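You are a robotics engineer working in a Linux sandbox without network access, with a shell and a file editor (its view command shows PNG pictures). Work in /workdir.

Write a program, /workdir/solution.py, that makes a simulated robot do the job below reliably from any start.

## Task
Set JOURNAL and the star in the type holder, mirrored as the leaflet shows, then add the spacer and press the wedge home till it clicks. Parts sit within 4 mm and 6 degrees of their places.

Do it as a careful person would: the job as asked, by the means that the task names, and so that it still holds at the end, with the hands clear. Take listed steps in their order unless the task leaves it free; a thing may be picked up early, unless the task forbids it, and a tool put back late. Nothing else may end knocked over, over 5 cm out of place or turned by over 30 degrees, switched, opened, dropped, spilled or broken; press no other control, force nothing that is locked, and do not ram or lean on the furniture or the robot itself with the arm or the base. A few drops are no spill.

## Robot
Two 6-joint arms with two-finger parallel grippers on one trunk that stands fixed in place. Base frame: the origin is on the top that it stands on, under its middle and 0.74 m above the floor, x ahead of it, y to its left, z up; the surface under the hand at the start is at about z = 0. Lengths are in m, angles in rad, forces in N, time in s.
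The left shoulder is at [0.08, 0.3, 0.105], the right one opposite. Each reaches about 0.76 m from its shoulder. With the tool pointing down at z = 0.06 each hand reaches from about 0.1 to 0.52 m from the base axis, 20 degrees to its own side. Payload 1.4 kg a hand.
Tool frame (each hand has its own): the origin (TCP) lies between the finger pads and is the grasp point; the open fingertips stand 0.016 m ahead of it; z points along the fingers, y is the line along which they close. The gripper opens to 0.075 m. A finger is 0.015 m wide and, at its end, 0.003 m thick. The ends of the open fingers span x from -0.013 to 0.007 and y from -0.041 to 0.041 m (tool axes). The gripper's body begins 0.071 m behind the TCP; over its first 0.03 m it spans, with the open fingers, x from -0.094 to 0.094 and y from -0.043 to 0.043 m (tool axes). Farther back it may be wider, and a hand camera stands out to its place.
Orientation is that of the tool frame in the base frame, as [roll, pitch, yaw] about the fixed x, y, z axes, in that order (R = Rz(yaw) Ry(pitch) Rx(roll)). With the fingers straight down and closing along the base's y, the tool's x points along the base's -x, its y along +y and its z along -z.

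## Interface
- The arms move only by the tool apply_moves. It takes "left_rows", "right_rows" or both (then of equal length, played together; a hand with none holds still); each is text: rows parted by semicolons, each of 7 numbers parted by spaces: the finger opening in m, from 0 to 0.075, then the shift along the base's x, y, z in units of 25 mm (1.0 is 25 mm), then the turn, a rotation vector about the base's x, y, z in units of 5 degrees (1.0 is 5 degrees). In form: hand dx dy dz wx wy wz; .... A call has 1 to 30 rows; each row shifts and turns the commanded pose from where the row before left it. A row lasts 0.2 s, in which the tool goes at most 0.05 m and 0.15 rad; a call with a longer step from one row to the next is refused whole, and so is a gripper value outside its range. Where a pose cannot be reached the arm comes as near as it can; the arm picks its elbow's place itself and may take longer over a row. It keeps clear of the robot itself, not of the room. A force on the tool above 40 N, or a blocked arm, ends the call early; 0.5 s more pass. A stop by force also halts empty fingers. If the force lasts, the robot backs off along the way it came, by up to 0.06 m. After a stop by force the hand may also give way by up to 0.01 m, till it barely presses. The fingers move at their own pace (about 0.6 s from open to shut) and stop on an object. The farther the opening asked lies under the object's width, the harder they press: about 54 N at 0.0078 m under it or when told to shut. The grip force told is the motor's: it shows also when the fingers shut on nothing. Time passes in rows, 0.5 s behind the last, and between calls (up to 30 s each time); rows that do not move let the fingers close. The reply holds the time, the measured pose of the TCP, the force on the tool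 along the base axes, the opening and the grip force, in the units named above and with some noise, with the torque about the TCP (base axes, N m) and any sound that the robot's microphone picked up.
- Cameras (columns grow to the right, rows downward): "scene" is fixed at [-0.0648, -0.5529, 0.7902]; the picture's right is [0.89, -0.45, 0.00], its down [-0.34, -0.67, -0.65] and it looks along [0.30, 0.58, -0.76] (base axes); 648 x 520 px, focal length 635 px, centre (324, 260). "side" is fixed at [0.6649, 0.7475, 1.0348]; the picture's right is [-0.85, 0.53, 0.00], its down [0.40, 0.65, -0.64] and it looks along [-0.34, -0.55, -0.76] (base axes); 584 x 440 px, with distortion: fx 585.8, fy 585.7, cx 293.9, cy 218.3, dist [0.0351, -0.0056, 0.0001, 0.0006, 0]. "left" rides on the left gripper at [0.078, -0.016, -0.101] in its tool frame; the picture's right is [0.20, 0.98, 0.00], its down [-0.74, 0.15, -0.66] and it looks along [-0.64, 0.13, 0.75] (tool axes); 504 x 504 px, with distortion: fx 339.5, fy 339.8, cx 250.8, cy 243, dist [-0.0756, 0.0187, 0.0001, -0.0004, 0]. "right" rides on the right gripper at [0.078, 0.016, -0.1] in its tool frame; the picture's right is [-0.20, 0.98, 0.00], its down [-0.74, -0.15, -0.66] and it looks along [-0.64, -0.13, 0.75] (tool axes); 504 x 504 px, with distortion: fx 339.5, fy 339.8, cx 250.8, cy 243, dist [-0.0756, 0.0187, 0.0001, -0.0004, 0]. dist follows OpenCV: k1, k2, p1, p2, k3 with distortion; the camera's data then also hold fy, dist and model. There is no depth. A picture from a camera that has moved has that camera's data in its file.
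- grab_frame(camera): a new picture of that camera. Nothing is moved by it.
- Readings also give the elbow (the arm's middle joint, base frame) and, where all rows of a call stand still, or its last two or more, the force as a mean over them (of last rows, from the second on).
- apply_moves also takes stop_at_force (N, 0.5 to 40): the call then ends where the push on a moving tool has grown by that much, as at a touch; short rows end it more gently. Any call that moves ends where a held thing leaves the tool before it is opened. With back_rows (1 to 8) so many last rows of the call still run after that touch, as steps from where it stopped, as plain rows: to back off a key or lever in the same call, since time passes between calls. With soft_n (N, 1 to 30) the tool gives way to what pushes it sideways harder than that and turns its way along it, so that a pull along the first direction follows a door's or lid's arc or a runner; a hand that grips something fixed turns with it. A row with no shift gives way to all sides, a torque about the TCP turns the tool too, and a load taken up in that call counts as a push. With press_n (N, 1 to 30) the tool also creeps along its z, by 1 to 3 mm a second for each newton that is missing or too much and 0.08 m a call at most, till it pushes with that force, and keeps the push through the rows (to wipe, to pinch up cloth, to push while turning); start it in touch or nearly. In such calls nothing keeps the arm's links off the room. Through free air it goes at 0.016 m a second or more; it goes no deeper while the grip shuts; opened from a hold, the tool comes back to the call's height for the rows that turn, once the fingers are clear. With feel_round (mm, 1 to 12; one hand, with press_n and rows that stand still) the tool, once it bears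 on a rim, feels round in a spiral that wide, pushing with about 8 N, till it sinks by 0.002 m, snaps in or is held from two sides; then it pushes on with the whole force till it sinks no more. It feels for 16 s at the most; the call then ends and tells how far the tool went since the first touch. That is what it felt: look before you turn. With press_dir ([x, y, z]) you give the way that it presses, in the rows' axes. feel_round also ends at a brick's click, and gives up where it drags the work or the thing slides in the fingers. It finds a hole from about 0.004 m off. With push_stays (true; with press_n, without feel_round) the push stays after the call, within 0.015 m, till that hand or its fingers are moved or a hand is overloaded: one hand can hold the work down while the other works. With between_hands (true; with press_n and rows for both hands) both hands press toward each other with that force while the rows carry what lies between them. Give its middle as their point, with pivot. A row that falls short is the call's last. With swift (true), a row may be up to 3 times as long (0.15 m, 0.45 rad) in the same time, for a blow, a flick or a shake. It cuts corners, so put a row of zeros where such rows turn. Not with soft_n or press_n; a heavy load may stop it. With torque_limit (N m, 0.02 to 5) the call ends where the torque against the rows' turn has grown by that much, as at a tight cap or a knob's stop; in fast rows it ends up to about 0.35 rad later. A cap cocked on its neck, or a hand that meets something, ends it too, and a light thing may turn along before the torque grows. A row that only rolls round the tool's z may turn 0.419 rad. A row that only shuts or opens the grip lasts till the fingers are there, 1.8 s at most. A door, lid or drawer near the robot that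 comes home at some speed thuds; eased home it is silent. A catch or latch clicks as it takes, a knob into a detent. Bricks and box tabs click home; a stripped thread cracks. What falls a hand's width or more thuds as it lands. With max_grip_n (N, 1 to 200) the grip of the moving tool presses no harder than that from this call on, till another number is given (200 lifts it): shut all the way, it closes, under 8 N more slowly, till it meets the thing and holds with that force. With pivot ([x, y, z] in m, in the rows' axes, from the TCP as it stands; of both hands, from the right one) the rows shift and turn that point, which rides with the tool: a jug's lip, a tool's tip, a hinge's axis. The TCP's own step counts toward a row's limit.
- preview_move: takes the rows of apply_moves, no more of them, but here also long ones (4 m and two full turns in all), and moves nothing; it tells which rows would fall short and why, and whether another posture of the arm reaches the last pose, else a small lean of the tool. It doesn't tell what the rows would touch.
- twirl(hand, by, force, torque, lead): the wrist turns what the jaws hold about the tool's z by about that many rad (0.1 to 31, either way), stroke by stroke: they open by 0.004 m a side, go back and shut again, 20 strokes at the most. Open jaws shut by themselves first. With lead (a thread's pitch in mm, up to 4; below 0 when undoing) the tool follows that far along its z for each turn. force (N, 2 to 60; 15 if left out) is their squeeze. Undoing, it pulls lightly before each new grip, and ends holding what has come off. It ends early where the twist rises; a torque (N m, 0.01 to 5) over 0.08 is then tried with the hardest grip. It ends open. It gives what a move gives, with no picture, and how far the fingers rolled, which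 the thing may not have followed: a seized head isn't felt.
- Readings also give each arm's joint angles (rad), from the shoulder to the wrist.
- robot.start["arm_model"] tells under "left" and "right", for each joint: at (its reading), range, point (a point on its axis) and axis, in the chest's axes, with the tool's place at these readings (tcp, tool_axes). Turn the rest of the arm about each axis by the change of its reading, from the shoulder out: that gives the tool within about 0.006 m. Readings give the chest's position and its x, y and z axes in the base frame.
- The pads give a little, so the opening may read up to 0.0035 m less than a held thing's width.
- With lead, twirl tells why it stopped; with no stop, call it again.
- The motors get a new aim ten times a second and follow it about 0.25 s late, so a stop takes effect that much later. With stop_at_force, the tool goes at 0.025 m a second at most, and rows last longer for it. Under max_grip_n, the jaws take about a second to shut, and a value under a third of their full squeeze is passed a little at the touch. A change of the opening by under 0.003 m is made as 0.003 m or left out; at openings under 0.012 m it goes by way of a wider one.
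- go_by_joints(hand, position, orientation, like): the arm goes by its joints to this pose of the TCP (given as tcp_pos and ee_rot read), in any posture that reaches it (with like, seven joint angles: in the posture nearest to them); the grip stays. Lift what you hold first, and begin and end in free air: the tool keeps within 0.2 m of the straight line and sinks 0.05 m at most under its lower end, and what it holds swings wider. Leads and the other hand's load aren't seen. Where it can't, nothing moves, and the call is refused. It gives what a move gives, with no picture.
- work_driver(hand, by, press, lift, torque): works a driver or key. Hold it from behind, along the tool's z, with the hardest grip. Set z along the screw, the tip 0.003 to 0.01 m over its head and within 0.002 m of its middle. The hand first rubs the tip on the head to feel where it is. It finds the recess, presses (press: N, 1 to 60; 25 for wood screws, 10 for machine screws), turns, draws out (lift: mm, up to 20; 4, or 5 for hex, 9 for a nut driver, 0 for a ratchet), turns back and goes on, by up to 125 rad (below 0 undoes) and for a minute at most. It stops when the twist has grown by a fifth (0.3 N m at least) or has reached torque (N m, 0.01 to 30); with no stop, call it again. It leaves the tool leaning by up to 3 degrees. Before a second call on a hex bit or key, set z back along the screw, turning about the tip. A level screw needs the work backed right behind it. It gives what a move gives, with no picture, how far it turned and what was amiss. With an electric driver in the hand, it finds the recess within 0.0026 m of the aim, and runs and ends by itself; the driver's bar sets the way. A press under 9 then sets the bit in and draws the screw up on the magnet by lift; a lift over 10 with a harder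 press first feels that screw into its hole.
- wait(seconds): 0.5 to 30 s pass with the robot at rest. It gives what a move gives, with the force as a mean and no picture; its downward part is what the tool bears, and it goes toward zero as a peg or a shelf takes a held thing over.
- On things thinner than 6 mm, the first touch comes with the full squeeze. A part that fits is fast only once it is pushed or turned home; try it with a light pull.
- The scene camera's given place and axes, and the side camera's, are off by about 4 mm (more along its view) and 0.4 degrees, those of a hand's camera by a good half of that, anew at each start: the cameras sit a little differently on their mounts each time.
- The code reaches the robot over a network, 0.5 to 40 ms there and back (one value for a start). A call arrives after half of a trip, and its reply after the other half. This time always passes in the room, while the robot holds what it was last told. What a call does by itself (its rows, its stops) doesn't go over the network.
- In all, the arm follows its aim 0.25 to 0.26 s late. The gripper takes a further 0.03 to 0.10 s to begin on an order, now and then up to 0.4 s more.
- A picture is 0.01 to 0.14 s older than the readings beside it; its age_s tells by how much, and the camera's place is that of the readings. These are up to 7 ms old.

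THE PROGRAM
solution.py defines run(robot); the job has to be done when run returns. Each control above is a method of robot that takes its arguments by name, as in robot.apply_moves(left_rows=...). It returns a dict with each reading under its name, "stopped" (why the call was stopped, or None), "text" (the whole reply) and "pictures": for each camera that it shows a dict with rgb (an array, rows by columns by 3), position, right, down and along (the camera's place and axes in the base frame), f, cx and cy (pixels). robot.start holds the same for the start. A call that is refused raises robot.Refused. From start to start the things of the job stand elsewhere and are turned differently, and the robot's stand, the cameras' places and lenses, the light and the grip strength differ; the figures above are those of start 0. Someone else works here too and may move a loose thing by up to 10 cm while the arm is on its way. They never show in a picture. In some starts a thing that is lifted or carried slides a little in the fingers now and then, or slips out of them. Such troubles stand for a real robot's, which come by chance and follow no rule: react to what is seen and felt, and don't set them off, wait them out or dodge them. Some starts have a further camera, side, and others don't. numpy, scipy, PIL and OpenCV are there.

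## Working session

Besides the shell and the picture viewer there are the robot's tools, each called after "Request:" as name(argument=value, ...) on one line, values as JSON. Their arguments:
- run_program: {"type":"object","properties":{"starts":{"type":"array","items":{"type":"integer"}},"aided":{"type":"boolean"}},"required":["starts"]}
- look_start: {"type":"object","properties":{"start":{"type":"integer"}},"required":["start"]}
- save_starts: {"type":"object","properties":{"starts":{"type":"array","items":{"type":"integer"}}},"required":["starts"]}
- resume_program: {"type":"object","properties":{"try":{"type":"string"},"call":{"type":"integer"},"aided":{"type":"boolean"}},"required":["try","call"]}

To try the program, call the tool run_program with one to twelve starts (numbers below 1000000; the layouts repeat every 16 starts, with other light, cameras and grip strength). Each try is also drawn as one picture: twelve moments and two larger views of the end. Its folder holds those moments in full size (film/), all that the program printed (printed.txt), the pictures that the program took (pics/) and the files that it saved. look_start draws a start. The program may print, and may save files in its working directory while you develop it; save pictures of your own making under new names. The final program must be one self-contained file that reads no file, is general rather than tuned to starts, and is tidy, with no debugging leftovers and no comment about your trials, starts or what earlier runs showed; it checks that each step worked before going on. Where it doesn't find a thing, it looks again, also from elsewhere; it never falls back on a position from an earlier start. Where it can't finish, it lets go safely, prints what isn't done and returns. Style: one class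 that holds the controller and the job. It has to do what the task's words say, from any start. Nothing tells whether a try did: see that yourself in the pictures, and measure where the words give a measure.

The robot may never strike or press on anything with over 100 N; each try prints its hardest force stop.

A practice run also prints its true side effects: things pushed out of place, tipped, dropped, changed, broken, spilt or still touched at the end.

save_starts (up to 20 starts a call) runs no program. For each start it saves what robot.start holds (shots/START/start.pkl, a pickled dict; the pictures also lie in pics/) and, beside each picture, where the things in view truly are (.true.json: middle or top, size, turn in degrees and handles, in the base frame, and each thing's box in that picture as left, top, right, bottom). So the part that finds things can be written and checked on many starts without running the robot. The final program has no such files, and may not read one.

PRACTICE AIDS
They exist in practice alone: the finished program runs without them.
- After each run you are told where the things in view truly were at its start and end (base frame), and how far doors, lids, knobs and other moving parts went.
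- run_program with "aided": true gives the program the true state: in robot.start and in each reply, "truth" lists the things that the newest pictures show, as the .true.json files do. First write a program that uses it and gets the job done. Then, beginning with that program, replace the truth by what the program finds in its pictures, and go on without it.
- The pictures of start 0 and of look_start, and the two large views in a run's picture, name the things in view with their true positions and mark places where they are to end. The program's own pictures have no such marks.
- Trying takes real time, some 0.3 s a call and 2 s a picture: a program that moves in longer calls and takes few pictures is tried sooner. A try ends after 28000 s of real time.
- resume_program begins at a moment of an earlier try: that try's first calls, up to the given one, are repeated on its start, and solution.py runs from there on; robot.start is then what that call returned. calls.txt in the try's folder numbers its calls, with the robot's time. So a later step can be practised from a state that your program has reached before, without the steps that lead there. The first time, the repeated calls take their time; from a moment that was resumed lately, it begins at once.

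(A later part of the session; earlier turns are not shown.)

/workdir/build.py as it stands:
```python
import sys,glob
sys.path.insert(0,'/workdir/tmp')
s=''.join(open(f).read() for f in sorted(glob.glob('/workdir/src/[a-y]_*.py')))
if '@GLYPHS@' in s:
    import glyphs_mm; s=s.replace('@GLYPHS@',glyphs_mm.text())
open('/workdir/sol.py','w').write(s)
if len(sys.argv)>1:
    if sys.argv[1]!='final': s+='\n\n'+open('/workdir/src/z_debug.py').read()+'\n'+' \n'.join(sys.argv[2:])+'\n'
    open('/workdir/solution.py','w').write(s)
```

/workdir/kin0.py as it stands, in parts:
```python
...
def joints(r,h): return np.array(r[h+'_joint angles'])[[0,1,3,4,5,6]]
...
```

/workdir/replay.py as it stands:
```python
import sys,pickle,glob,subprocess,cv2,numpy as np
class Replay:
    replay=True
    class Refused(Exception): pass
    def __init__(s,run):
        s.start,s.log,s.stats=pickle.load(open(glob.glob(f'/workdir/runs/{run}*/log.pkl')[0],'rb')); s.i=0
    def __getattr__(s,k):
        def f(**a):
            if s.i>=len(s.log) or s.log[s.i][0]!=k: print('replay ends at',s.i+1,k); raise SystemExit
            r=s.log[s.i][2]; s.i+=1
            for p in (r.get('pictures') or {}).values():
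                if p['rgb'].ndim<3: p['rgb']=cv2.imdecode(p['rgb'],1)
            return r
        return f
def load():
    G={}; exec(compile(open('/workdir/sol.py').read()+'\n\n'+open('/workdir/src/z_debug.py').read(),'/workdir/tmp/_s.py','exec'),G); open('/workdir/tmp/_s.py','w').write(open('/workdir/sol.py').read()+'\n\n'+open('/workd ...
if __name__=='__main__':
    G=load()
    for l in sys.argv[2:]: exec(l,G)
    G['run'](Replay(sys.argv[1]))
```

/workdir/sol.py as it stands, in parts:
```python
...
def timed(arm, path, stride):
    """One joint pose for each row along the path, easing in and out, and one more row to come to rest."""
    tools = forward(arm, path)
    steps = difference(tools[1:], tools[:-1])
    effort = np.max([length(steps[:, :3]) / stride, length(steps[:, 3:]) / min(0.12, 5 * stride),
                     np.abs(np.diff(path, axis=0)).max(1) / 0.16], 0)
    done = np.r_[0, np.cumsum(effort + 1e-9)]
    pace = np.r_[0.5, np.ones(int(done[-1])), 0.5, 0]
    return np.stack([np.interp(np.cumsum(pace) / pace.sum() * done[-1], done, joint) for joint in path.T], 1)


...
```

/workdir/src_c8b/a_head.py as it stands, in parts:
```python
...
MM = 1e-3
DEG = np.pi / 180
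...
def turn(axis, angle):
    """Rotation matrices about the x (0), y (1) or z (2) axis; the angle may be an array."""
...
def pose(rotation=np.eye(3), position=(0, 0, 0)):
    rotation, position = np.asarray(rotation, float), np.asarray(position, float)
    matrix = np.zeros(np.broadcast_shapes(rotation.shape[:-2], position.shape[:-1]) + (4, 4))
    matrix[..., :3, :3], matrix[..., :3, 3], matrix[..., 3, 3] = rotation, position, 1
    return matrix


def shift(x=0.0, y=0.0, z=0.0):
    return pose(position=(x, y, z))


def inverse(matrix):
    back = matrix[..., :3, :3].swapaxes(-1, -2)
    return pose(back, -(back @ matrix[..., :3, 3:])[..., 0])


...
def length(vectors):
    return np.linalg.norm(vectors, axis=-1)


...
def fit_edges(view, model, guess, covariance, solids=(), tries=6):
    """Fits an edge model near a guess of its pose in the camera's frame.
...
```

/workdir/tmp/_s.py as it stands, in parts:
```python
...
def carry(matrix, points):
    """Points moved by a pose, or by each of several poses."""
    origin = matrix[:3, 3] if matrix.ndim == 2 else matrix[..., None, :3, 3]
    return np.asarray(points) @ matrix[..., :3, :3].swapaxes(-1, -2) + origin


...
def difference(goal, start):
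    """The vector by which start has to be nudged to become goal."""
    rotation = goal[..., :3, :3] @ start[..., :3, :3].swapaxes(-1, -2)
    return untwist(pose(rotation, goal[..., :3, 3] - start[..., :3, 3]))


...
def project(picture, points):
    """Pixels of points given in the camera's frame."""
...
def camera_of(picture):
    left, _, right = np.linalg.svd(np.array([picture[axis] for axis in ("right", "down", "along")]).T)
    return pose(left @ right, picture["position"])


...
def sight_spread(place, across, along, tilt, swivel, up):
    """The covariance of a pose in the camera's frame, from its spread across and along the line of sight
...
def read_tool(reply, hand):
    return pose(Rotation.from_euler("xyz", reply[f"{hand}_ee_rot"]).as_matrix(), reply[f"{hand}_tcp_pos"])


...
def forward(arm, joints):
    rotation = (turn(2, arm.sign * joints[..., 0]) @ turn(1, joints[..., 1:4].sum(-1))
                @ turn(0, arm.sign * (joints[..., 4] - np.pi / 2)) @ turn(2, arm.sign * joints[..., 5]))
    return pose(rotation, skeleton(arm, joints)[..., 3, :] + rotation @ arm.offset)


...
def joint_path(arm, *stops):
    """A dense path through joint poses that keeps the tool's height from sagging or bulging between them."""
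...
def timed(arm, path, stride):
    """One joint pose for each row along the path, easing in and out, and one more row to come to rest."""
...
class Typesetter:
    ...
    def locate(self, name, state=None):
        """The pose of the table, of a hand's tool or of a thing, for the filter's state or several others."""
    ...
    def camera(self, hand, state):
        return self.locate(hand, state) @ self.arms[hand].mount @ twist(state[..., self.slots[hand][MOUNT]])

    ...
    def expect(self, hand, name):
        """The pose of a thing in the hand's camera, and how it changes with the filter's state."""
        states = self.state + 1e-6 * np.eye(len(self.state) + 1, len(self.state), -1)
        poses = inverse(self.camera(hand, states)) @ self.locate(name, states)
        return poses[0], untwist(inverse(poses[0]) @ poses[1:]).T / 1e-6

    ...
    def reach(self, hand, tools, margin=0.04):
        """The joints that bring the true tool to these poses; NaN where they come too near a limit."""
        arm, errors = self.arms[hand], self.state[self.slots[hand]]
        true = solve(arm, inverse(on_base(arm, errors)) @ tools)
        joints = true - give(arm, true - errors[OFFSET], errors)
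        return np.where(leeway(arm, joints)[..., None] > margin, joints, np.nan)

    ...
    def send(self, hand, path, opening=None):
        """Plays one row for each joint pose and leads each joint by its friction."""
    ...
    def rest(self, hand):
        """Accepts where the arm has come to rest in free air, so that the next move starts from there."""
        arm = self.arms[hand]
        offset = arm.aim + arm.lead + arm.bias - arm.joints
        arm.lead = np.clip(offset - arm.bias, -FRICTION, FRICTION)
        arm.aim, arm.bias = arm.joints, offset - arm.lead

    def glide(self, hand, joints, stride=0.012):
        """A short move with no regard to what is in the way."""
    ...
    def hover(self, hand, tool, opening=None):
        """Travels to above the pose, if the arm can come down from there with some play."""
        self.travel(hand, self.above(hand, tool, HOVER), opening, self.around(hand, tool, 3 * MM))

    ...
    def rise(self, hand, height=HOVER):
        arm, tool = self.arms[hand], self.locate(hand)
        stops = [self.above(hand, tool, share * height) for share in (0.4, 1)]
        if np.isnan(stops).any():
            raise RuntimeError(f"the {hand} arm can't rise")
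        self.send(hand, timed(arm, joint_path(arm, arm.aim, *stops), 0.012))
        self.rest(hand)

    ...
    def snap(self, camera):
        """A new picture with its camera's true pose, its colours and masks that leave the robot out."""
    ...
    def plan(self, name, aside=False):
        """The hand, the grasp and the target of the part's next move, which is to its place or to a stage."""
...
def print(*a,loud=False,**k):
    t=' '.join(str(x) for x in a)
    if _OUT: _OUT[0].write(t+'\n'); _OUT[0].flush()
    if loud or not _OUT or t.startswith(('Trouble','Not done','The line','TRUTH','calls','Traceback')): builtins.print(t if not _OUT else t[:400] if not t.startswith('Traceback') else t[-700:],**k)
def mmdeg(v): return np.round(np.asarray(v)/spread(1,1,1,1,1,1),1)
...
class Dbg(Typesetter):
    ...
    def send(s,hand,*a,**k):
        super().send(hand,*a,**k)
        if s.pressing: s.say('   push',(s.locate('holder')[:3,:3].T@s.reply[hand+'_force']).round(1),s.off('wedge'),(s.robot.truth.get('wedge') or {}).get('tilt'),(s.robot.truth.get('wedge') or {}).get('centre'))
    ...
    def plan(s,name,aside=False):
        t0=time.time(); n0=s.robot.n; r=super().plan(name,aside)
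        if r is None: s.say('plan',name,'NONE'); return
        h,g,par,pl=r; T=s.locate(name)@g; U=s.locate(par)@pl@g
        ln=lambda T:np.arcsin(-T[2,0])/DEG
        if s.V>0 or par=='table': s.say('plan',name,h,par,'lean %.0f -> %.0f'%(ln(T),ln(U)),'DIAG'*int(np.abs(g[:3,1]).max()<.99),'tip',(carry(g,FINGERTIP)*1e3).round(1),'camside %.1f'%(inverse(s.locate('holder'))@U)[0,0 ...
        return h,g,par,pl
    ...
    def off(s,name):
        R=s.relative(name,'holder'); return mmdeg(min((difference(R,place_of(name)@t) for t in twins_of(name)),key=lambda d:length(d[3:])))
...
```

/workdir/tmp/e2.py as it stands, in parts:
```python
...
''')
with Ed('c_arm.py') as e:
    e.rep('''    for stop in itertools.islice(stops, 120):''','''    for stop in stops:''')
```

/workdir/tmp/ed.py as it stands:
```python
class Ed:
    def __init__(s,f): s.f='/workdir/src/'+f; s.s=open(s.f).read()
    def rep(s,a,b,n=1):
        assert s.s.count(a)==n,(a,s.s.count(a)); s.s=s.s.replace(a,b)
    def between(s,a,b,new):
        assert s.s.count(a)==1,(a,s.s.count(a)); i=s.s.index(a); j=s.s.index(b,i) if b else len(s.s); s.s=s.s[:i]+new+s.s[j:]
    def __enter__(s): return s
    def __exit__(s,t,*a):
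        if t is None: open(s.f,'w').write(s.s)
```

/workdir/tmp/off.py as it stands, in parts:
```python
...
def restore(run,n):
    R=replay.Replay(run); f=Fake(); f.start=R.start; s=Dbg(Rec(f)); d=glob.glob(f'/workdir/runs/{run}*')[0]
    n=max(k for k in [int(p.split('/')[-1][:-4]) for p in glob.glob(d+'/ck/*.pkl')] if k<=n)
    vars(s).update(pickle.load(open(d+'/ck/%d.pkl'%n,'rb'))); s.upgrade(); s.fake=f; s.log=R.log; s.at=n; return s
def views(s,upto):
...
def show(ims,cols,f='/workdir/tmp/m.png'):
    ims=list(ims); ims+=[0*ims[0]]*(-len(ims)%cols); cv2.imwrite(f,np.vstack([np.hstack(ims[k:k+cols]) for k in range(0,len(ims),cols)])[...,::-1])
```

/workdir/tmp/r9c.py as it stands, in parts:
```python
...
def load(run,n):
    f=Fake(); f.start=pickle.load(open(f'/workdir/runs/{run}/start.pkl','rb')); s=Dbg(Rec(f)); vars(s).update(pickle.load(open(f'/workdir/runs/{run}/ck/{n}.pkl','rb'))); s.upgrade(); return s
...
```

```bash
cd /workdir && cat > tmp/t91.py <<'EOF'
exec(open('/workdir/tmp/off.py').read())
for a,b in ((257,397),(397,400),(400,500),(500,543),(543,546),(546,606),(606,610),(610,671),(671,724),(724,727),(727,784),(784,828),(828,831),(831,955)):
    s=restore('034_start42',a)
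    for v in views(s,b):
        t=s.robot.truth.get('U')
        if t is None or v.hand!='left': continue
        U=pose(turn(2,t['yaw']*DEG),t['centre'])
        g=inverse(v.camera)@U
        # heavy search around the truth as seen from the filter's camera
        best=None
        for k in range(30):
            d=s.random.normal(0,[.009,.009,.009]) 
            G=inverse(v.camera)@shift(*d)@U
            f=fit_edges(v,s.models['U'],G,sight_spread(G,4*MM,.04,2*DEG,2*DEG,v.camera[2,:3]),list(v.solids)+[(None,x) for x in s.models['U'].solids],8)
            if f is not None and (best is None or f.score>best.score): best=f
        if best is None: continue
        raw=read_tool(s.reply,'left')@s.arms['left'].mount
        a1=(v.camera@best.pose)[:3,3]-U[:3,3]; a2=(raw@best.pose)[:3,3]-U[:3,3]
        est=(s.locate('U')[:3,3]-U[:3,3])*1e3 if 'U' in s.things else None
        print(v.n,'sc %.2f'%best.score,'range %.0f'%(1e3*length(best.pose[:3,3])),'filt',(a1*1e3).round(1),'raw',(a2*1e3).round(1),'est',est if est is None else est.round(1),'q',np.degrees(s.arms['left'].joints).round(1),'slack',s.arms['left'].slack.round(1),'U',np.round(t['centre'],3))
EOF
python3 tmp/t91.py; grep -n "ARM_ERRORS" -A8 src/a_head.py | head -30
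```

```text
384 sc 0.79 range 173 filt [-16.9  15.3  -1.7] raw [ 4.3  4.  17.2] est [-14.8  14.1  -0.5] q [-2.4 55.2 45.5 23.3 97.5  8.5] slack [-1.  1. -1. -1.  1. -1.] U [0.75 0.35 0.01]
387 sc 0.44 range 170 filt [ 9.5 22.1 -5.4] raw [28.1 10.5 14. ] est [-14.8  14.1  -0.5] q [-2.7 64.1 36.8 24.1 98.6  8.3] slack [-0.8  1.  -1.   1.   0.6 -0.1] U [0.75 0.35 0.01]
391 sc 0.67 range 141 filt [-12.6  16.6  -1.2] raw [ 4.   3.2 16.4] est [-14.8  14.1  -0.5] q [-2.5 64.9 40.9 18.9 98.4  8.4] slack [ 1.  -1.   1.  -1.  -0.8  0.8] U [0.75 0.35 0.01]
395 sc 0.54 range 137 filt [-16.1  14.4  -1. ] raw [ 0.4  4.4 15.9] est [-14.8  14.1  -0.5] q [-2.7 65.5 38.8 20.7 98.4  8.5] slack [-1.  1. -1.  1. -1.  1.] U [0.75 0.35 0.01]
400 sc 0.45 range 233 filt [ 15.1  22.8 -13.8] raw [38.   8.1  5.1] est None q [-2.5 56.8 36.3 42.9 95.7  9.2] slack [ 0.3 -1.  -1.   1.  -1.   1. ] U [0.73 0.35 0.01]
497 sc 0.79 range 172 filt [-14.   14.6  -0.3] raw [ 6.   4.4 16.3] est [-12.6  14.7  -0.5] q [-3.7 58.1 38.8 34.4 94.1  6.1] slack [-1.  1.  1. -1. -1. -1.] U [0.73 0.35 0.01]
499 sc 0.77 range 149 filt [-4.8 15.   6.3] raw [12.5  5.4 22.4] est [-12.6  14.7  -0.5] q [-3.8 65.9 30.1 34.3 94.   5.8] slack [-1.  1. -1. -1. -1. -1.] U [0.73 0.35 0.01]
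543 sc 0.79 range 161 filt [-16.   14.3  -3. ] raw [ 4.3  1.4 16.3] est [-5.4 15.1  2.2] q [-3.5 51.8 52.  20.1 95.3  5.5] slack [ 1. -1.  1. -1.  1. -1.] U [0.73 0.35 0.01]
546 sc 0.73 range 234 filt [-14.9  14.4  -2.3] raw [ 8.2 -1.4 16.8] est None q [-1.4 46.9 50.7 39.5 96.   9.9] slack [ 1. -1. -1.  1.  1.  1.] U [0.73 0.35 0.01]
599 sc 0.57 range 192 filt [-2.8 20.5 -8.9] raw [18.3  9.2  9.3] est [-15.7  13.7  -0.5] q [-3.2 55.3 42.3 32.1 94.7  6.6] slack [-1.  1. -1. -1. -1. -1.] U [0.73 0.35 0.01]
602 sc 0.73 range 150 filt [-9.7 15.2 -0.5] raw [ 7.9  5.3 15.8] est [-15.7  13.7  -0.5] q [-3.7 65.  31.5 34.3 94.5  6.2] slack [-1.   1.  -1.   1.  -0.9 -1. ] U [0.73 0.35 0.01]
606 sc 0.77 range 151 filt [-2.  15.4  7.9] raw [15.   4.4 24.8] est [-15.7  13.7  -0.5] q [-3.6 67.1 28.2 35.4 94.2  6.1] slack [-0.3 -1.  -1.  -1.  -0.9 -1. ] U [0.73 0.35 0.01]
610 sc 0.78 range 204 filt [-12.   14.7  -2.8] raw [ 9.2  4.5 15.7] est None q [-6.1 57.6 33.  44.7 83.8 -5.5] slack [-1. -1.  1.  1. -1. -1.] U [0.73 0.35 0.01]
663 sc 0.45 range 207 filt [ 14.3  20.2 -12.7] raw [34.4  5.5  6.4] est [-13.2  14.4  -0.5] q [-3.7 54.9 45.  31.4 94.5  6.2] slack [ 1. -1.  1. -1.  1.  1.] U [0.73 0.35 0.01]
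667 sc 0.67 range 145 filt [-12.7  15.5  -8.2] raw [4.8 4.1 7.4] est [-13.2  14.4  -0.5] q [-3.5 66.1 31.1 33.5 94.3  6.4] slack [ 0.2  0.7  1.  -1.   1.   1. ] U [0.73 0.35 0.01]
670 sc 0.77 range 152 filt [-5.  15.6 -0.2] raw [12.4  2.8 16. ] est [-13.2  14.4  -0.5] q [-3.2 68.2 25.9 37.5 95.   6. ] slack [ 0.9  1.  -1.   1.  -0.5 -1. ] U [0.73 0.35 0.01]
724 sc 0.57 range 160 filt [-16.1  16.9 -18.2] raw [ 3.5  3.9 -1.1] est [-2.2 16.1  0.5] q [-3.1 50.6 56.3 13.7 95.7  4.9] slack [ 1. -1.  1. -1.  1. -1.] U [0.73 0.35 0.01]
727 sc 0.74 range 231 filt [-14.4  14.3  -1.2] raw [ 7.4 -1.3 16.2] est None q [-1.4 48.2 49.  40.6 96.2  9.7] slack [ 1. -1. -1.  1.  1.  1.] U [0.73 0.35 0.01]
780 sc 0.77 range 175 filt [-13.1  15.1   0.4] raw [ 6.4  4.6 16.7] est [-14.5  14.1  -0.5] q [-3.5 56.1 41.  32.7 94.3  6.3] slack [-1.  1. -1. -1. -1. -1.] U [0.73 0.35 0.01]
784 sc 0.76 range 151 filt [-6.5 15.3  1.2] raw [10.6  4.8 16.8] est [-14.5  14.1  -0.5] q [-3.7 66.3 29.1 35.5 94.4  5.9] slack [-0.5  1.  -1.   1.   0.5 -1. ] U [0.73 0.35 0.01]
828 sc 0.77 range 160 filt [-20.5  14.7 -12.6] raw [-1.3  1.7  5.7] est [-10.4  14.7  -0.5] q [-3.3 47.  62.2 10.  95.7  5.1] slack [ 1. -1.  1. -1.  1. -1.] U [0.73 0.35 0.01]
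831 sc 0.73 range 239 filt [-14.6  14.2  -2. ] raw [ 7.4 -1.8 16.2] est None q [-1.3 45.2 53.7 38.6 96.1  9.7] slack [ 1. -1. -1.  1.  1.  1.] U [0.73 0.35 0.01]
938 sc 0.77 range 177 filt [-13.5  14.9  -1.2] raw [ 5.6  4.1 15.2] est [-15.4  13.6  -0.5] q [-3.  55.2 42.8 32.1 95.3  6.8] slack [-1.  1. -1. -1. -1. -1.] U [0.73 0.35 0.01]
942 sc 0.76 range 148 filt [-8.4 15.3 -1.9] raw [ 8.6  5.5 13.9] est [-15.4  13.6  -0.5] q [-3.8 66.5 29.  35.1 94.2  6.2] slack [-1.   1.  -1.   1.  -1.  -0.7] U [0.73 0.35 0.01]
946 sc 0.66 range 140 filt [-10.2  14.4   0.5] raw [ 5.3  2.  15.7] est [-15.4  13.6  -0.5] q [-3.5 67.1 32.7 31.7 94.3  5.9] slack [ 1.  -1.   1.  -1.   0.1 -1. ] U [0.73 0.35 0.01]
949 sc 0.71 range 140 filt [-9.1 14.9  0.6] raw [ 6.6  2.4 16. ] est [-15.4  13.6  -0.5] q [-3.4 66.2 34.  30.3 94.5  6.4] slack [ 1. -1.  1. -1.  1.  1.] U [0.73 0.35 0.01]
952 sc 0.54 range 134 filt [-15.8  10.9   2.4] raw [-0.5 -0.9 16.8] est [  6.6  15.6 -44.5] q [-3.2 57.4 39.8 34.  94.6  6.5] slack [ 1. -1.  1.  1.  1.  1.] U [0.71 0.34 0.06]
955 sc 0.60 range 136 filt [-12.    2.4   0.6] raw [-17.9 -17.3   2. ] est [465.6 381.6 -49.5] q [ 76.3  21.   94.3  65.  132.8 100.3] slack [ 1. -1.  1.  1.  1.  1.] U [ 0.25 -0.02  0.06]
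89:ARM_ERRORS = np.concatenate([
90-    np.array([[0, 0, 0, 0, 0, 0], [2, 2, 2, 2, 2, 2]]) * DEG,
91-    np.array([[0, 0.1, 0.1, 0.8, 0.8, 0], [0, 0.1, 0.15, 0.4, 0.4, 0.5]]) * DEG,
92-    np.array([[-0.12, 0, 0, 0, 0, 0], [0.06, 0.02, 0.02, 0.04, 0.08, 0.15]]) * DEG,
93-    np.array([[0, 0, 0, 0, 0, 0], [0.1, 0.08, 0.12, 0.25, 0.25, 0.3]]) * DEG,
94-    np.array([[0, 0, 0, 0, 0, 0], [1.5 * MM, 1.5 * MM, 1.5 * MM, 0.3 * DEG, 0.3 * DEG, 0]]),
95-    np.array([[0, 0, 0, 0, 0, 0], [1.5 * MM, 1.5 * MM, 3 * MM, 0.25 * DEG, 0.25 * DEG, 0.25 * DEG]]),
96-], 1)
97-OFFSET, SAG, BACKLASH, DRIFT, BASE, MOUNT = (slice(first, first + 6) for first in range(0, 36, 6))
```

```bash
cd /workdir && ls runs/034_start42/ck | sort -n | tr '\n' ' ' | cut -c1-300; cat > tmp/x1.py <<'EOF'
def _exp(s):
    import time as T
    hand,grasp,parent,place=s.plan('U')
    tool=lambda h: shift(z=h)@s.locate('U')@grasp
    def series(tag):
        r0=read_tool(s.reply,hand)@s.arms[hand].mount
        for k in range(9):
            v=s.snap(hand); U=s.locate('U'); best=None
            rec=(v, mmdeg(difference(camera_of(v.picture),r0)), v.picture.get('age_s'))
            out.append((tag,k,v,rec[1],rec[2])); T.sleep(0.03)
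    out=[]
    s.hover(hand,tool(0),0.045); series('hover')
    s.glide(hand,s.reach(hand,tool(0.02),0.0)); series('20')
    s.glide(hand,s.reach(hand,tool(0.045),0.0)); series('45')
    U=s.locate('U')
    for tag,k,v,d,age in out:
        best=None
        for j in range(12):
            G=inverse(v.camera)@shift(*s.random.normal(0,.006,3)*(j>0))@U
            f=fit_edges(v,s.models['U'],G,sight_spread(G,4*MM,.04,2*DEG,2*DEG,v.camera[2,:3]),list(v.solids)+[(None,x) for x in s.models['U'].solids],8)
            if f is not None and (best is None or f.score>best.score): best=f
        print(tag,k,d,age,'%.2f'%best.score,(((v.camera@best.pose)[:3,3]-U[:3,3])*1e3).round(1),loud=True)
Dbg.work=_exp
EOF
python3 build.py dbg "Dbg.V=1" "Dbg.RESUME=('034_start42',784)" "$(cat tmp/x1.py)"
```

```text
0.pkl 38.pkl 62.pkl 70.pkl 83.pkl 108.pkl 117.pkl 157.pkl 171.pkl 219.pkl 257.pkl 397.pkl 400.pkl 499.pkl 543.pkl 546.pkl 606.pkl 610.pkl 670.pkl 724.pkl 727.pkl 784.pkl 828.pkl 831.pkl 961.pkl 982.pkl 993.pkl 1167.pkl 1217.pkl 1268.pkl 1321.pkl 1407.pkl 1455.pkl 1506.pkl 1545.pkl 1596.pkl 1751.pkl 
```

Request:
resume_program(try="034_start42", call=784, aided=true)

```text
start 42: the program ran to its end; ended at 367 s after 72 calls; force stops 0; side effects: none; picture: runs/035_start42/film.png
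truly, at the start (base frame, m): type holder middle [0.454, 0.157, 0.012], turned -151.0 degrees; brass letter middle [0.094, 0.072, 0.012], turned -155.0 degrees; brass letter middle [0.193, 0.017, 0.012], turned 152.0 degrees; brass letter middle [0.75, 0.347, 0.012], turned 54.0 degrees; brass letter middle [0.276, 0.218, 0.012], turned -82.0 degrees; brass letter middle [0.555, 0.312, 0.012], turned -162.0 degrees; brass letter middle [0.646, 0.231, 0.012], turned -94.0 degrees; brass letter middle [0.341, 0.424, 0.012], turned -115.0 degrees; brass star middle [0.454, 0.526, 0.012], turned -179.0 degrees; silver spacer middle [0.225, -0.102, 0.01], turned -137.0 degrees; red wedge middle [0.119, 0.141, 0.008], turned 125.0 degrees; leaflet middle [0.565, -0.111, 0.133], turned -133.0 degrees
truly, at the end (base frame, m): type holder middle [0.454, 0.157, 0.012], turned -151.0 degrees; brass letter middle [0.347, 0.166, 0.026], turned -152.0 degrees; brass letter middle [0.364, 0.174, 0.026], turned -152.0 degrees; brass letter middle [0.73, 0.347, 0.012], turned 51.0 degrees; brass letter middle [0.276, 0.218, 0.012], turned -82.0 degrees; brass letter middle [0.555, 0.312, 0.012], turned -162.0 degrees; brass letter middle [0.646, 0.231, 0.012], turned -94.0 degrees; brass letter middle [0.341, 0.424, 0.012], turned -115.0 degrees; brass star middle [0.454, 0.526, 0.012], turned -179.0 degrees; silver spacer middle [0.225, -0.102, 0.01], turned -137.0 degrees; red wedge middle [0.119, 0.141, 0.008], turned 125.0 degrees
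hover 0 [ 0.4 -0.2 -0.1 -0.1 -0.  -0.1] 0.037 0.24 [ 11.6 -10.8  -2.7]
hover 1 [ 0.3 -0.2 -0.4 -0.1 -0.  -0.1] 0.047 0.25 [-9.8 -3.2  3.1]
hover 2 [ 0.3 -0.2 -0.3 -0.1 -0.  -0.1] 0.046 0.30 [19.   6.6 -8. ]
hover 3 [ 0.5 -0.2 -0.3 -0.  -0.1 -0.1] 0.046 0.30 [ 9.3 10.5 -3.4]
hover 4 [ 0.4 -0.2 -0.3 -0.1 -0.1 -0.1] 0.049 0.31 [10.8  4.8 -1. ]
hover 5 [ 0.5 -0.2 -0.3 -0.  -0.1 -0.1] 0.049 0.30 [0.1 7.7 3.8]
hover 6 [ 0.5 -0.2 -0.2 -0.  -0.1 -0.1] 0.029 0.28 [18.2  5.4  2.9]
hover 7 [ 0.5 -0.2 -0.2 -0.  -0.1 -0.1] 0.052 0.20 [-2.2 -0.3 14.4]
hover 8 [ 0.5 -0.2 -0.3 -0.  -0.1 -0.1] 0.042 0.17 [-6.8  2.4 -3.5]
20 0 [ 0.4 -0.2  0.2 -0.  -0.  -0.1] 0.034 0.71 [-5.9 -0.4 -1.4]
20 1 [ 0.4 -0.2  0.2 -0.  -0.1 -0.1] 0.034 0.72 [-5.5 -0.2 -1.5]
20 2 [ 0.4 -0.2  0.2 -0.  -0.1 -0.1] 0.023 0.71 [-6.  -0.4 -1.4]
20 3 [ 0.4 -0.2  0.2 -0.  -0.1 -0.1] 0.047 0.72 [-5.8 -0.3 -1.4]
20 4 [ 0.4 -0.3  0.2 -0.  -0.1 -0.1] 0.036 0.71 [-5.4 -0.2 -1.5]
20 5 [ 0.4 -0.3  0.2 -0.  -0.1 -0.1] 0.036 0.71 [-5.5 -0.2 -1.5]
20 6 [ 0.4 -0.3  0.2 -0.  -0.1 -0.1] 0.026 0.72 [-5.6 -0.2 -1.5]
20 7 [ 0.4 -0.3  0.2 -0.  -0.1 -0.1] 0.026 0.72 [-5.9 -0.3 -1.4]
20 8 [ 0.4 -0.3  0.2 -0.  -0.1 -0.1] 0.049 0.71 [-5.6 -0.2 -1.5]
45 0 [ 0.4  0.2  0.5 -0.  -0.1 -0.1] 0.032 0.75 [-4.9 -0.1 -1.6]
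45 1 [ 0.4 -1.2  0.9 -0.  -0.1 -0.2] 0.021 0.76 [-4.3  0.2 -1.8]
45 2 [ 0.4 -1.6  1.2 -0.  -0.2 -0.3] 0.035 0.75 [-4.6  0.  -1.7]
45 3 [ 0.5 -0.4  0.6 -0.  -0.1 -0.2] 0.024 0.75 [-4.5  0.  -1.7]
45 4 [ 0.5 -0.   0.4 -0.  -0.1 -0.2] 0.037 0.75 [-4.7 -0.  -1.7]
45 5 [ 0.5 -0.   0.3 -0.  -0.1 -0.2] 0.037 0.75 [-4.8 -0.  -1.7]
45 6 [ 0.4 -0.   0.3 -0.  -0.1 -0.2] 0.05 0.75 [-4.8 -0.1 -1.6]
45 7 [ 0.4 -0.   0.3 -0.  -0.1 -0.2] 0.04 0.75 [-4.3  0.2 -1.8]
45 8 [ 0.4 -0.   0.3 -0.  -0.1 -0.2] 0.053 0.75 [-4.7 -0.  -1.7]
TRUTH J [0, -1, 0] y-1 t0 | O [0, 0, 0] y-1 t0 | U [-383, 27, -14] y-158 t0 | R [97, -81, -14] y69 t0 | N [-173, -28, -14] y-11 t0 | A [-190, 87, -14] y57 t0 | L [3, -229, -14] y36 t0 | star [-124, -264, -14] y-28 t0 | spacer [400, 175, -14] y14 t0 | wedge [390, -89, -21] y-84 t90
calls 856 real 37 sim 362 MB 469
```

```bash
cd /workdir && cat > tmp/t92.py <<'EOF'
exec(open('/workdir/tmp/off.py').read())
s=restore('034_start42',784)
st,log,_=pickle.load(open('/workdir/runs/035_start42/log.pkl','rb'))
s.log=log; s.at=0; ims=[]
for v in views(s,len(log)-1):
    if len(ims)<27:
        t=s.robot.truth.get('U')
        g,J=s.expect('left','U'); im=np.uint8(255*(v.image/255)**.7).copy()
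        for q in project(v.picture,carry(g,s.models['U'].points)): cv2.circle(im,np.int32(q),1,(0,0,255),-1)
        ims.append(im)
        if len(ims)%9==1: print(np.degrees(s.arms['left'].joints).round(1),np.degrees(np.delete(s.reply['left_joint angles'],2)).round(1),s.reply['left_force'],s.reply['left_moment'],s.reply['left_tcp_pos'],s.locate('left')[:3,3])
show([ims[0],ims[9],ims[18]],3)
EOF
python3 tmp/t92.py
```

```text
[-3.3 49.2 60.6 11.6 95.6  4.9] [-3.3 49.2 60.6 11.5 95.6  4.9] [4.2, 0.4, 0.0] [-0.01, 0.07, -0.01] [0.711, 0.3496, 0.0887] [0.7  0.36 0.07]
[-3.  52.6 58.9  7.7 95.8  5. ] [-3.  52.6 58.9  7.7 95.8  5. ] [-0.4, -0.1, -0.4] [0.01, 0.0, 0.0] [0.726, 0.3479, 0.0761] [0.71 0.36 0.06]
[-3.2 53.  54.2 12.7 95.8  5.1] [-3.2 52.9 54.3 12.6 95.7  5.1] [-0.6, 0.1, 0.0] [0.0, -0.04, 0.01] [0.727, 0.3497, 0.0918] [0.71 0.36 0.07]
```

View /workdir/tmp/m.png

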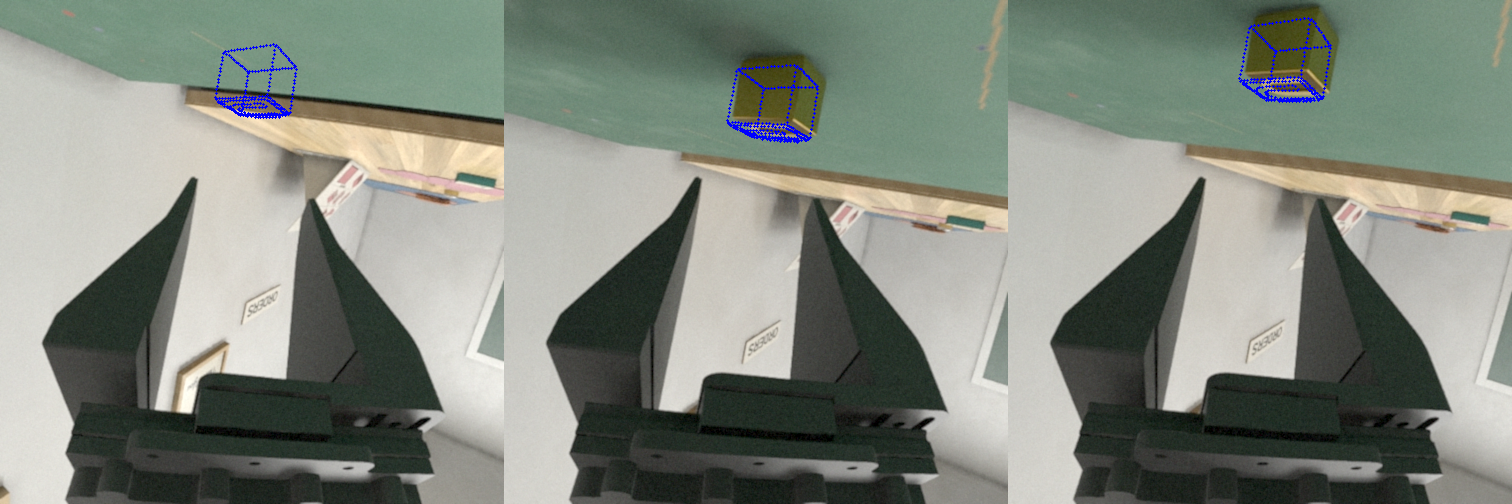

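```bash
cd /workdir && cat > tmp/x1.py <<'EOF'
def _exp(s):
    hand,grasp,parent,place=s.plan('U')
    tool=lambda h: shift(z=h)@s.locate('U')@grasp
    ims=[]
    def shot(tag):
        v=s.snap(hand); g,J=s.expect('left','U'); im=np.uint8(255*(v.image/255)**.7).copy()
        for q in project(v.picture,carry(g,s.models['U'].points)): cv2.circle(im,np.int32(q),1,(0,0,255),-1)
        cv2.putText(im,tag,(10,480),0,.8,(255,255,0),2); ims.append(im)
        print(tag,np.degrees(s.reply['left_joint angles']).round(1),s.reply['left_force'],s.reply['left_moment'],s.reply['left_tcp_pos'],s.reply['left_elbow'],loud=True)
    shot('before')
    s.hover(hand,tool(0),0.045); shot('hover')
    for c in s.cameras: cv2.imwrite(c+'.png',s.snap(c).picture['rgb'][...,::-1])
    s.reply=s.robot.wait(seconds=2); shot('wait')
    s.send(hand,[s.arms[hand].aim]*2); shot('still')
    s.glide(hand,s.reach(hand,shift(z=.003)@s.locate(hand),0.0)); shot('up3')
    s.glide(hand,s.reach(hand,shift(z=-.006)@s.locate(hand),0.0)); shot('down6')
    cv2.imwrite('m.png',np.vstack([np.hstack(ims[:3]),np.hstack(ims[3:])])[...,::-1])
Dbg.work=_exp
EOF
python3 build.py dbg "Dbg.V=1" "Dbg.RESUME=('034_start42',784)" "$(cat tmp/x1.py)"
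```

```text
(no output)
```

Request:
resume_program(try="034_start42", call=784, aided=true)

```text
start 42: the program ran to its end; ended at 363 s after 55 calls; force stops 0; side effects: none; picture: runs/036_start42/film.png
truly, at the start (base frame, m): type holder middle [0.454, 0.157, 0.012], turned -151.0 degrees; brass letter middle [0.094, 0.072, 0.012], turned -155.0 degrees; brass letter middle [0.193, 0.017, 0.012], turned 152.0 degrees; brass letter middle [0.75, 0.347, 0.012], turned 54.0 degrees; brass letter middle [0.276, 0.218, 0.012], turned -82.0 degrees; brass letter middle [0.555, 0.312, 0.012], turned -162.0 degrees; brass letter middle [0.646, 0.231, 0.012], turned -94.0 degrees; brass letter middle [0.341, 0.424, 0.012], turned -115.0 degrees; brass star middle [0.454, 0.526, 0.012], turned -179.0 degrees; silver spacer middle [0.225, -0.102, 0.01], turned -137.0 degrees; red wedge middle [0.119, 0.141, 0.008], turned 125.0 degrees; leaflet middle [0.565, -0.111, 0.133], turned -133.0 degrees
truly, at the end (base frame, m): type holder middle [0.454, 0.157, 0.012], turned -151.0 degrees; brass letter middle [0.347, 0.166, 0.026], turned -152.0 degrees; brass letter middle [0.364, 0.174, 0.026], turned -152.0 degrees; brass letter middle [0.73, 0.347, 0.012], turned 51.0 degrees; brass letter middle [0.276, 0.218, 0.012], turned -82.0 degrees; brass letter middle [0.555, 0.312, 0.012], turned -162.0 degrees; brass letter middle [0.646, 0.231, 0.012], turned -94.0 degrees; brass letter middle [0.341, 0.424, 0.012], turned -115.0 degrees; brass star middle [0.454, 0.526, 0.012], turned -179.0 degrees; red wedge middle [0.119, 0.141, 0.008], turned 125.0 degrees
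before [-3.7 66.3  0.  29.  35.6 94.4  5.9] [-3.9, -0.2, -0.5] [-0.03, -0.01, 0.0] [0.7221, 0.3511, 0.0578] [0.3211, 0.3171, 0.2111]
hover [-3.3 48.7  0.  60.6 11.6 95.9  5. ] [4.4, 0.1, 1.1] [-0.02, 0.05, 0.01] [0.711, 0.3502, 0.0939] [0.278, 0.3119, 0.279]
wait [-3.2 48.7  0.  61.2 11.5 95.9  5. ] [2.9, 1.1, 0.6] [0.02, 0.03, -0.01] [0.7092, 0.35, 0.0898] [0.278, 0.3119, 0.279]
still [-3.2 48.7  0.  61.2 11.5 95.9  5. ] [4.5, 0.3, 0.3] [0.01, 0.04, 0.01] [0.7092, 0.35, 0.0898] [0.278, 0.3119, 0.279]
up3 [-3.2 48.1  0.  62.5 10.5 95.9  5. ] [1.4, 0.6, 0.8] [-0.01, 0.03, 0.01] [0.7076, 0.3498, 0.0899] [0.2759, 0.3122, 0.2811]
down6 [-3.2 48.2  0.  64.1  9.  95.9  4.8] [-4.3, 0.9, -0.5] [0.0, -0.02, 0.0] [0.7067, 0.3493, 0.0819] [0.2759, 0.3122, 0.2811]
TRUTH J [0, -1, 0] y-1 t0 | O [0, 0, 0] y-1 t0 | U [-383, 27, -14] y-158 t0 | R [97, -81, -14] y69 t0 | N [-173, -28, -14] y-11 t0 | A [-190, 87, -14] y57 t0 | L [3, -229, -14] y36 t0 | star [-124, -264, -14] y-28 t0 | spacer [400, 175, -14] y14 t0 | wedge [390, -89, -21] y-84 t90
calls 839 real 19 sim 363 MB 218
```

```bash
cd /workdir && ls runs/036_start42; python3 - <<'EOF'
import cv2,numpy as np,glob
d='/workdir/runs/036_start42/'
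m=cv2.imread(d+'m.png'); m=cv2.resize(m,None,fx=.66,fy=.66,interpolation=cv2.INTER_AREA)
o=[cv2.imread(d+c+'.png') for c in ('scene','side') if glob.glob(d+c+'.png')]
o=[cv2.resize(x,(int(x.shape[1]*m.shape[0]/len(o)/x.shape[0]),m.shape[0]//len(o))) for x in o]
w=max(x.shape[1] for x in o); o=np.vstack([np.pad(x,((0,0),(0,w-x.shape[1]),(0,0))) for x in o]); o=np.pad(o,((0,m.shape[0]-len(o)),(0,0),(0,0)))
cv2.imwrite('/workdir/tmp/m.png',np.hstack([m,o]))
EOF
```

```text
calls.txt
ck
film
film.png
log.pkl
m.png
pics
printed.txt
scene.png
side.png
solution.py
start.pkl
v.txt
```

View /workdir/tmp/m.png

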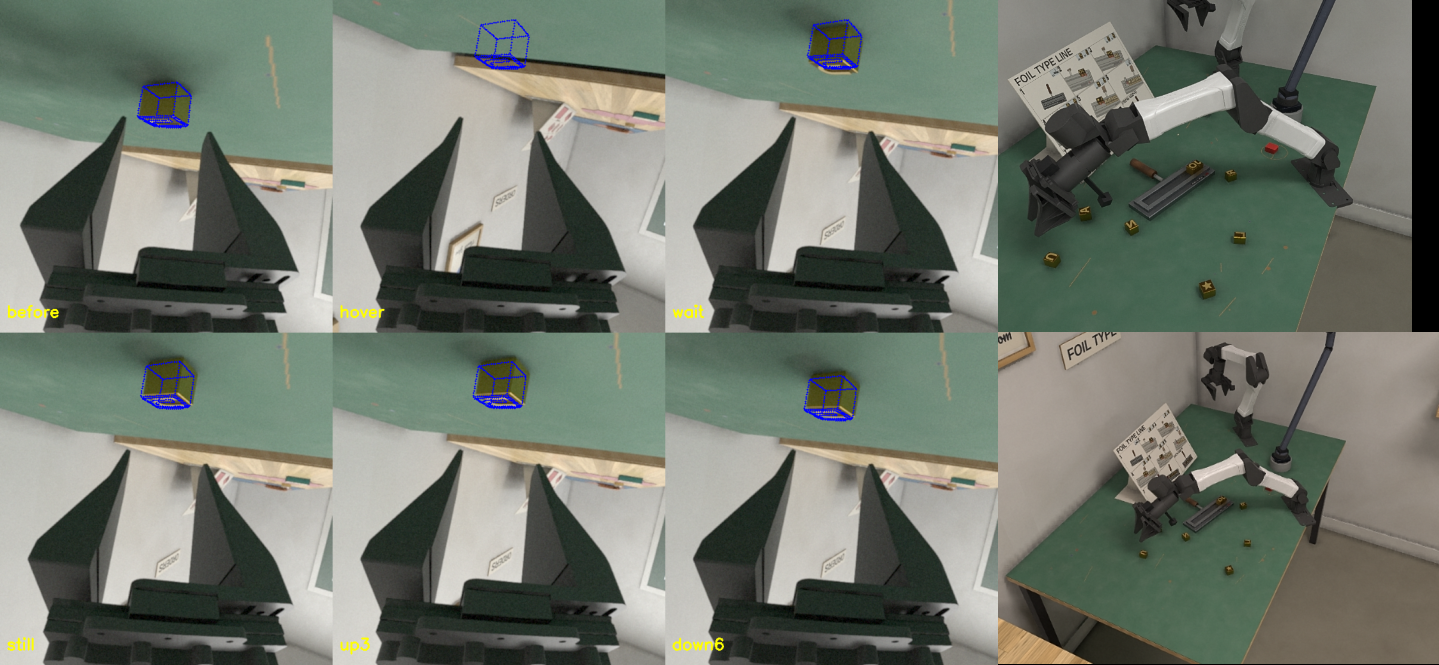

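```bash
cd /workdir && cat > tmp/t92.py <<'EOF'
exec(open('/workdir/tmp/off.py').read())
st,log,_=pickle.load(open('/workdir/runs/035_start42/log.pkl','rb'))
ims=[]
for i,(k,a,r) in enumerate(log):
    if k=='apply_moves': print(i,k,r['time'],a['left_rows'].count(';')+1,r['left_tcp_pos'], a['left_rows'] if i<50 else '')
    if k=='grab_frame' and a['camera']=='left':
        p=r['pictures']['left']; im=cv2.imdecode(p['rgb'],1) if p['rgb'].ndim<3 else p['rgb']
        if len(ims)<9: print(i,r['taken'],p['age_s'],np.round(p['position'],4)); ims.append(im[:250,100:400])
show(ims,5)
EOF
python3 tmp/t92.py; tail -32 runs/035_start42/calls.txt | cut -c1-100 | head -16
```

```text
41 apply_moves 357.4 6 [0.711, 0.3496, 0.0887] 0.04500 0.04430 -0.03487 0.26693 0.09880 -0.27667 -0.02021;0.04500 -0.00511 -0.04581 0.39187 0.11932 -0.51586 -0.02621;0.04500 -0.13154 -0.02249 0.40007 0.09938 -0.53037 0.00716;0.04500 -0.25836 -0.02937 0.40504 0.09783 -0.53720 0.01044;0.04500 -0.17683 -0.01699 0.20406 0.04816 -0.27070 0.00645;0.04500 0.00000 0.00000 0.00000 0.00000 0.00000 0.00000
42  0.037 [0.59 0.31 0.07]
43  0.047 [0.59 0.31 0.07]
44  0.046 [0.59 0.31 0.07]
45  0.046 [0.59 0.31 0.07]
46  0.049 [0.59 0.31 0.07]
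47  0.049 [0.59 0.31 0.07]
48  0.029 [0.59 0.31 0.07]
49  0.052 [0.59 0.31 0.07]
50  0.042 [0.59 0.31 0.07]
51 apply_moves 359.8 5 [0.726, 0.3479, 0.0761] 
61 apply_moves 361.9 4 [0.727, 0.3497, 0.0918] 
825 355.7 s preview_move
826 357.4 s apply_moves
827 357.4 s grab_frame
828 357.5 s grab_frame
829 357.6 s grab_frame
830 357.7 s grab_frame
831 357.8 s grab_frame
832 357.9 s grab_frame
833 358.0 s grab_frame
834 358.1 s grab_frame
835 358.2 s grab_frame
836 359.8 s apply_moves
837 359.8 s grab_frame
838 359.9 s grab_frame
839 360.0 s grab_frame
840 360.1 s grab_frame
```

View /workdir/tmp/m.png

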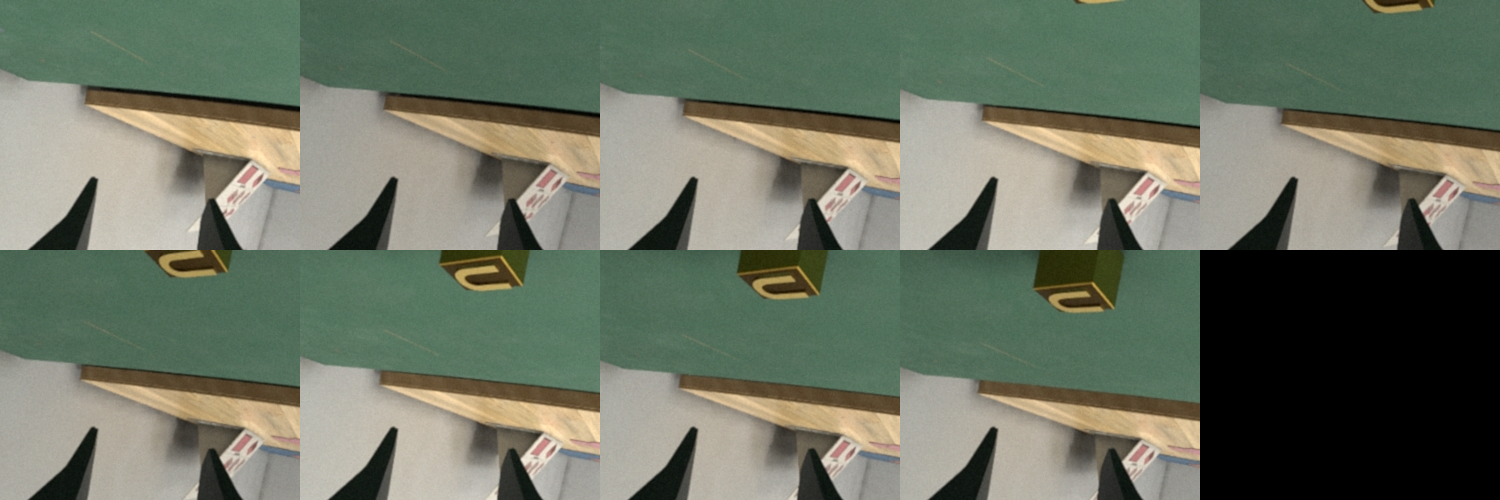

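```bash
cd /workdir && cat > tmp/x1.py <<'EOF'
def _exp(s):
    hand='left'; arm=s.arms[hand]; print('bend',arm.bend/DEG,loud=True)
    def grey(): return cv2.GaussianBlur(np.float32(s.snap(hand).picture['rgb']).mean(2)[:170],(0,0),1.5)
    def flow(a,b):
        n=lambda x:np.uint8(np.clip(x/np.median(x)*100,0,255))
        f=cv2.DISOpticalFlow_create(2).calc(n(a),n(b),None); g=np.hypot(cv2.Sobel(a,-1,1,0),cv2.Sobel(a,-1,0,1)); m=g>np.percentile(g,97)
        return np.median(f[m],0).round(1)
    def posture(q3,z,pitch):
        q=arm.joints.copy(); q[2]=q3*DEG
        c=np.tile(q,(400,1)); c[:,1]=np.linspace(10,75,400)*DEG; c[:,3]=pitch*DEG-c[:,1]-c[:,2]
        return c[np.abs(forward(arm,c)[:,2,3]-z).argmin()]
    def go(q,rows=None):
        a=arm.aim
        p=timed(arm,joint_path(arm,a,q),0.04 if rows is None else 0.012)
        if rows: p=np.r_[np.linspace(a,q,rows+1)[1:],[q]]
        s.send(hand,p); s.rest(hand); g=grey(); r=s.reply[hand+'_tcp_pos']
        s.send(hand,[arm.aim]*8); h=grey()
        print('q3 %.0f -> %.0f rows %d'%(a[2]/DEG,q[2]/DEG,len(p)),'flow',flow(g,h),'read',((np.array(s.reply[hand+'_tcp_pos'])-r)*1e3).round(1),loud=True)
    s.rise(hand); 
    for a,b,rows in ((29,60,None),(29,60,12),(29,60,25),(38,70,None),(46,78,None),(55,87,None),(29,38,None),(38,46,None)):
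        go(posture(a,.13,125),rows); go(posture(b,.13,125),rows)
Dbg.work=_exp
EOF
python3 build.py dbg "Dbg.V=1" "Dbg.RESUME=('034_start42',784)" "$(cat tmp/x1.py)"
```

```text
(no output)
```

Request:
resume_program(try="034_start42", call=784)

```text
start 42: the program ran to its end; ended at 426 s after 66 calls; force stops 0; side effects: none; picture: runs/037_start42/film.png
truly, at the start (base frame, m): type holder middle [0.454, 0.157, 0.012], turned -151.0 degrees; brass letter middle [0.094, 0.072, 0.012], turned -155.0 degrees; brass letter middle [0.193, 0.017, 0.012], turned 152.0 degrees; brass letter middle [0.75, 0.347, 0.012], turned 54.0 degrees; brass letter middle [0.276, 0.218, 0.012], turned -82.0 degrees; brass letter middle [0.555, 0.312, 0.012], turned -162.0 degrees; brass letter middle [0.646, 0.231, 0.012], turned -94.0 degrees; brass letter middle [0.341, 0.424, 0.012], turned -115.0 degrees; brass star middle [0.454, 0.526, 0.012], turned -179.0 degrees; silver spacer middle [0.225, -0.102, 0.01], turned -137.0 degrees; red wedge middle [0.119, 0.141, 0.008], turned 125.0 degrees; leaflet middle [0.565, -0.111, 0.133], turned -133.0 degrees
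truly, at the end (base frame, m): type holder middle [0.454, 0.157, 0.012], turned -151.0 degrees; brass letter middle [0.347, 0.166, 0.026], turned -152.0 degrees; brass letter middle [0.364, 0.174, 0.026], turned -152.0 degrees; brass letter middle [0.73, 0.347, 0.012], turned 51.0 degrees; brass letter middle [0.276, 0.218, 0.012], turned -82.0 degrees; brass letter middle [0.555, 0.312, 0.012], turned -162.0 degrees; brass letter middle [0.646, 0.231, 0.012], turned -94.0 degrees; brass letter middle [0.341, 0.424, 0.012], turned -115.0 degrees; brass star middle [0.454, 0.526, 0.012], turned -179.0 degrees; silver spacer middle [0.225, -0.102, 0.01], turned -137.0 degrees; red wedge middle [0.119, 0.141, 0.008], turned 125.0 degrees
bend 13.77049400004845
q3 33 -> 29 rows 3 flow [ 0.6 -4. ] read [0.2 1.7 3.2]
q3 29 -> 60 rows 6 flow [-7.1 43.2] read [1.2 0.7 1.1]
q3 59 -> 29 rows 13 flow [ 0.8 -1.9] read [0.4 0.2 1.9]
q3 30 -> 60 rows 13 flow [-0.2  0. ] read [ 0.   0.  -0.1]
q3 59 -> 29 rows 26 flow [ 0.8 -0.2] read [0.1 0.1 0.2]
q3 32 -> 60 rows 26 flow [-0.1  0. ] read [ 0.   0.  -0.2]
q3 55 -> 38 rows 4 flow [ 3.  -5.1] read [ 1.2 -0.2  3.4]
q3 39 -> 70 rows 6 flow [0.3 3.5] read [-0.8  0.  -2.6]
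q3 69 -> 46 rows 5 flow [ 0.5 -0.1] read [0.  0.  0.1]
q3 47 -> 78 rows 6 flow [ 0.  -0.1] read [0. 0. 0.]
q3 78 -> 55 rows 5 flow [ 0.1 -0. ] read [0.1 0.  0. ]
q3 55 -> 87 rows 6 flow [ 0.1 -0.1] read [ 0.  -1.1  0.2]
q3 87 -> 29 rows 9 flow [ -2.4 -36.9] read [-0.4  0.   2.5]
q3 31 -> 38 rows 3 flow [-8.9 15.2] read [-0.7  0.1 -1.7]
q3 37 -> 38 rows 3 flow [ 0.1 -0.3] read [ 0.  -0.1  0.6]
q3 38 -> 46 rows 3 flow [0.2 0.7] read [-0.2  0.  -0.4]
calls 850 real 68 sim 426 MB 140
```

```bash
cd /workdir/tmp && cat > e90.py <<'EOF'
from ed import Ed
with Ed('c_arm.py') as e:
    e.rep('''    """One joint pose for each row along the path, easing in and out, and one more row to come to rest."""
    tools = forward(arm, path)
''','''    """One joint pose for each row along the path, slow at both ends and where the elbow is nearly straight."""
    tools, stretch = forward(arm, path), 1 / (path[:, 2] - arm.bend).clip(0.15)
''')
    e.rep('''np.abs(np.diff(path, axis=0)).max(1) / 0.16], 0)''','''np.abs(np.diff(path, axis=0)).max(1) / 0.16, np.abs(np.diff(stretch)) / 0.12], 0)''')
EOF
python3 e90.py; cd ..
python3 build.py dbg "Dbg.V=1" "Dbg.RESUME=('034_start42',257)" "Dbg.work=lambda s:[s.attempt('x',*s.steps_left()[0][1:]) for _ in range(6) if 'U' not in s.seated]"; awk 'length>120' sol.py
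```

```text
(no output)
```

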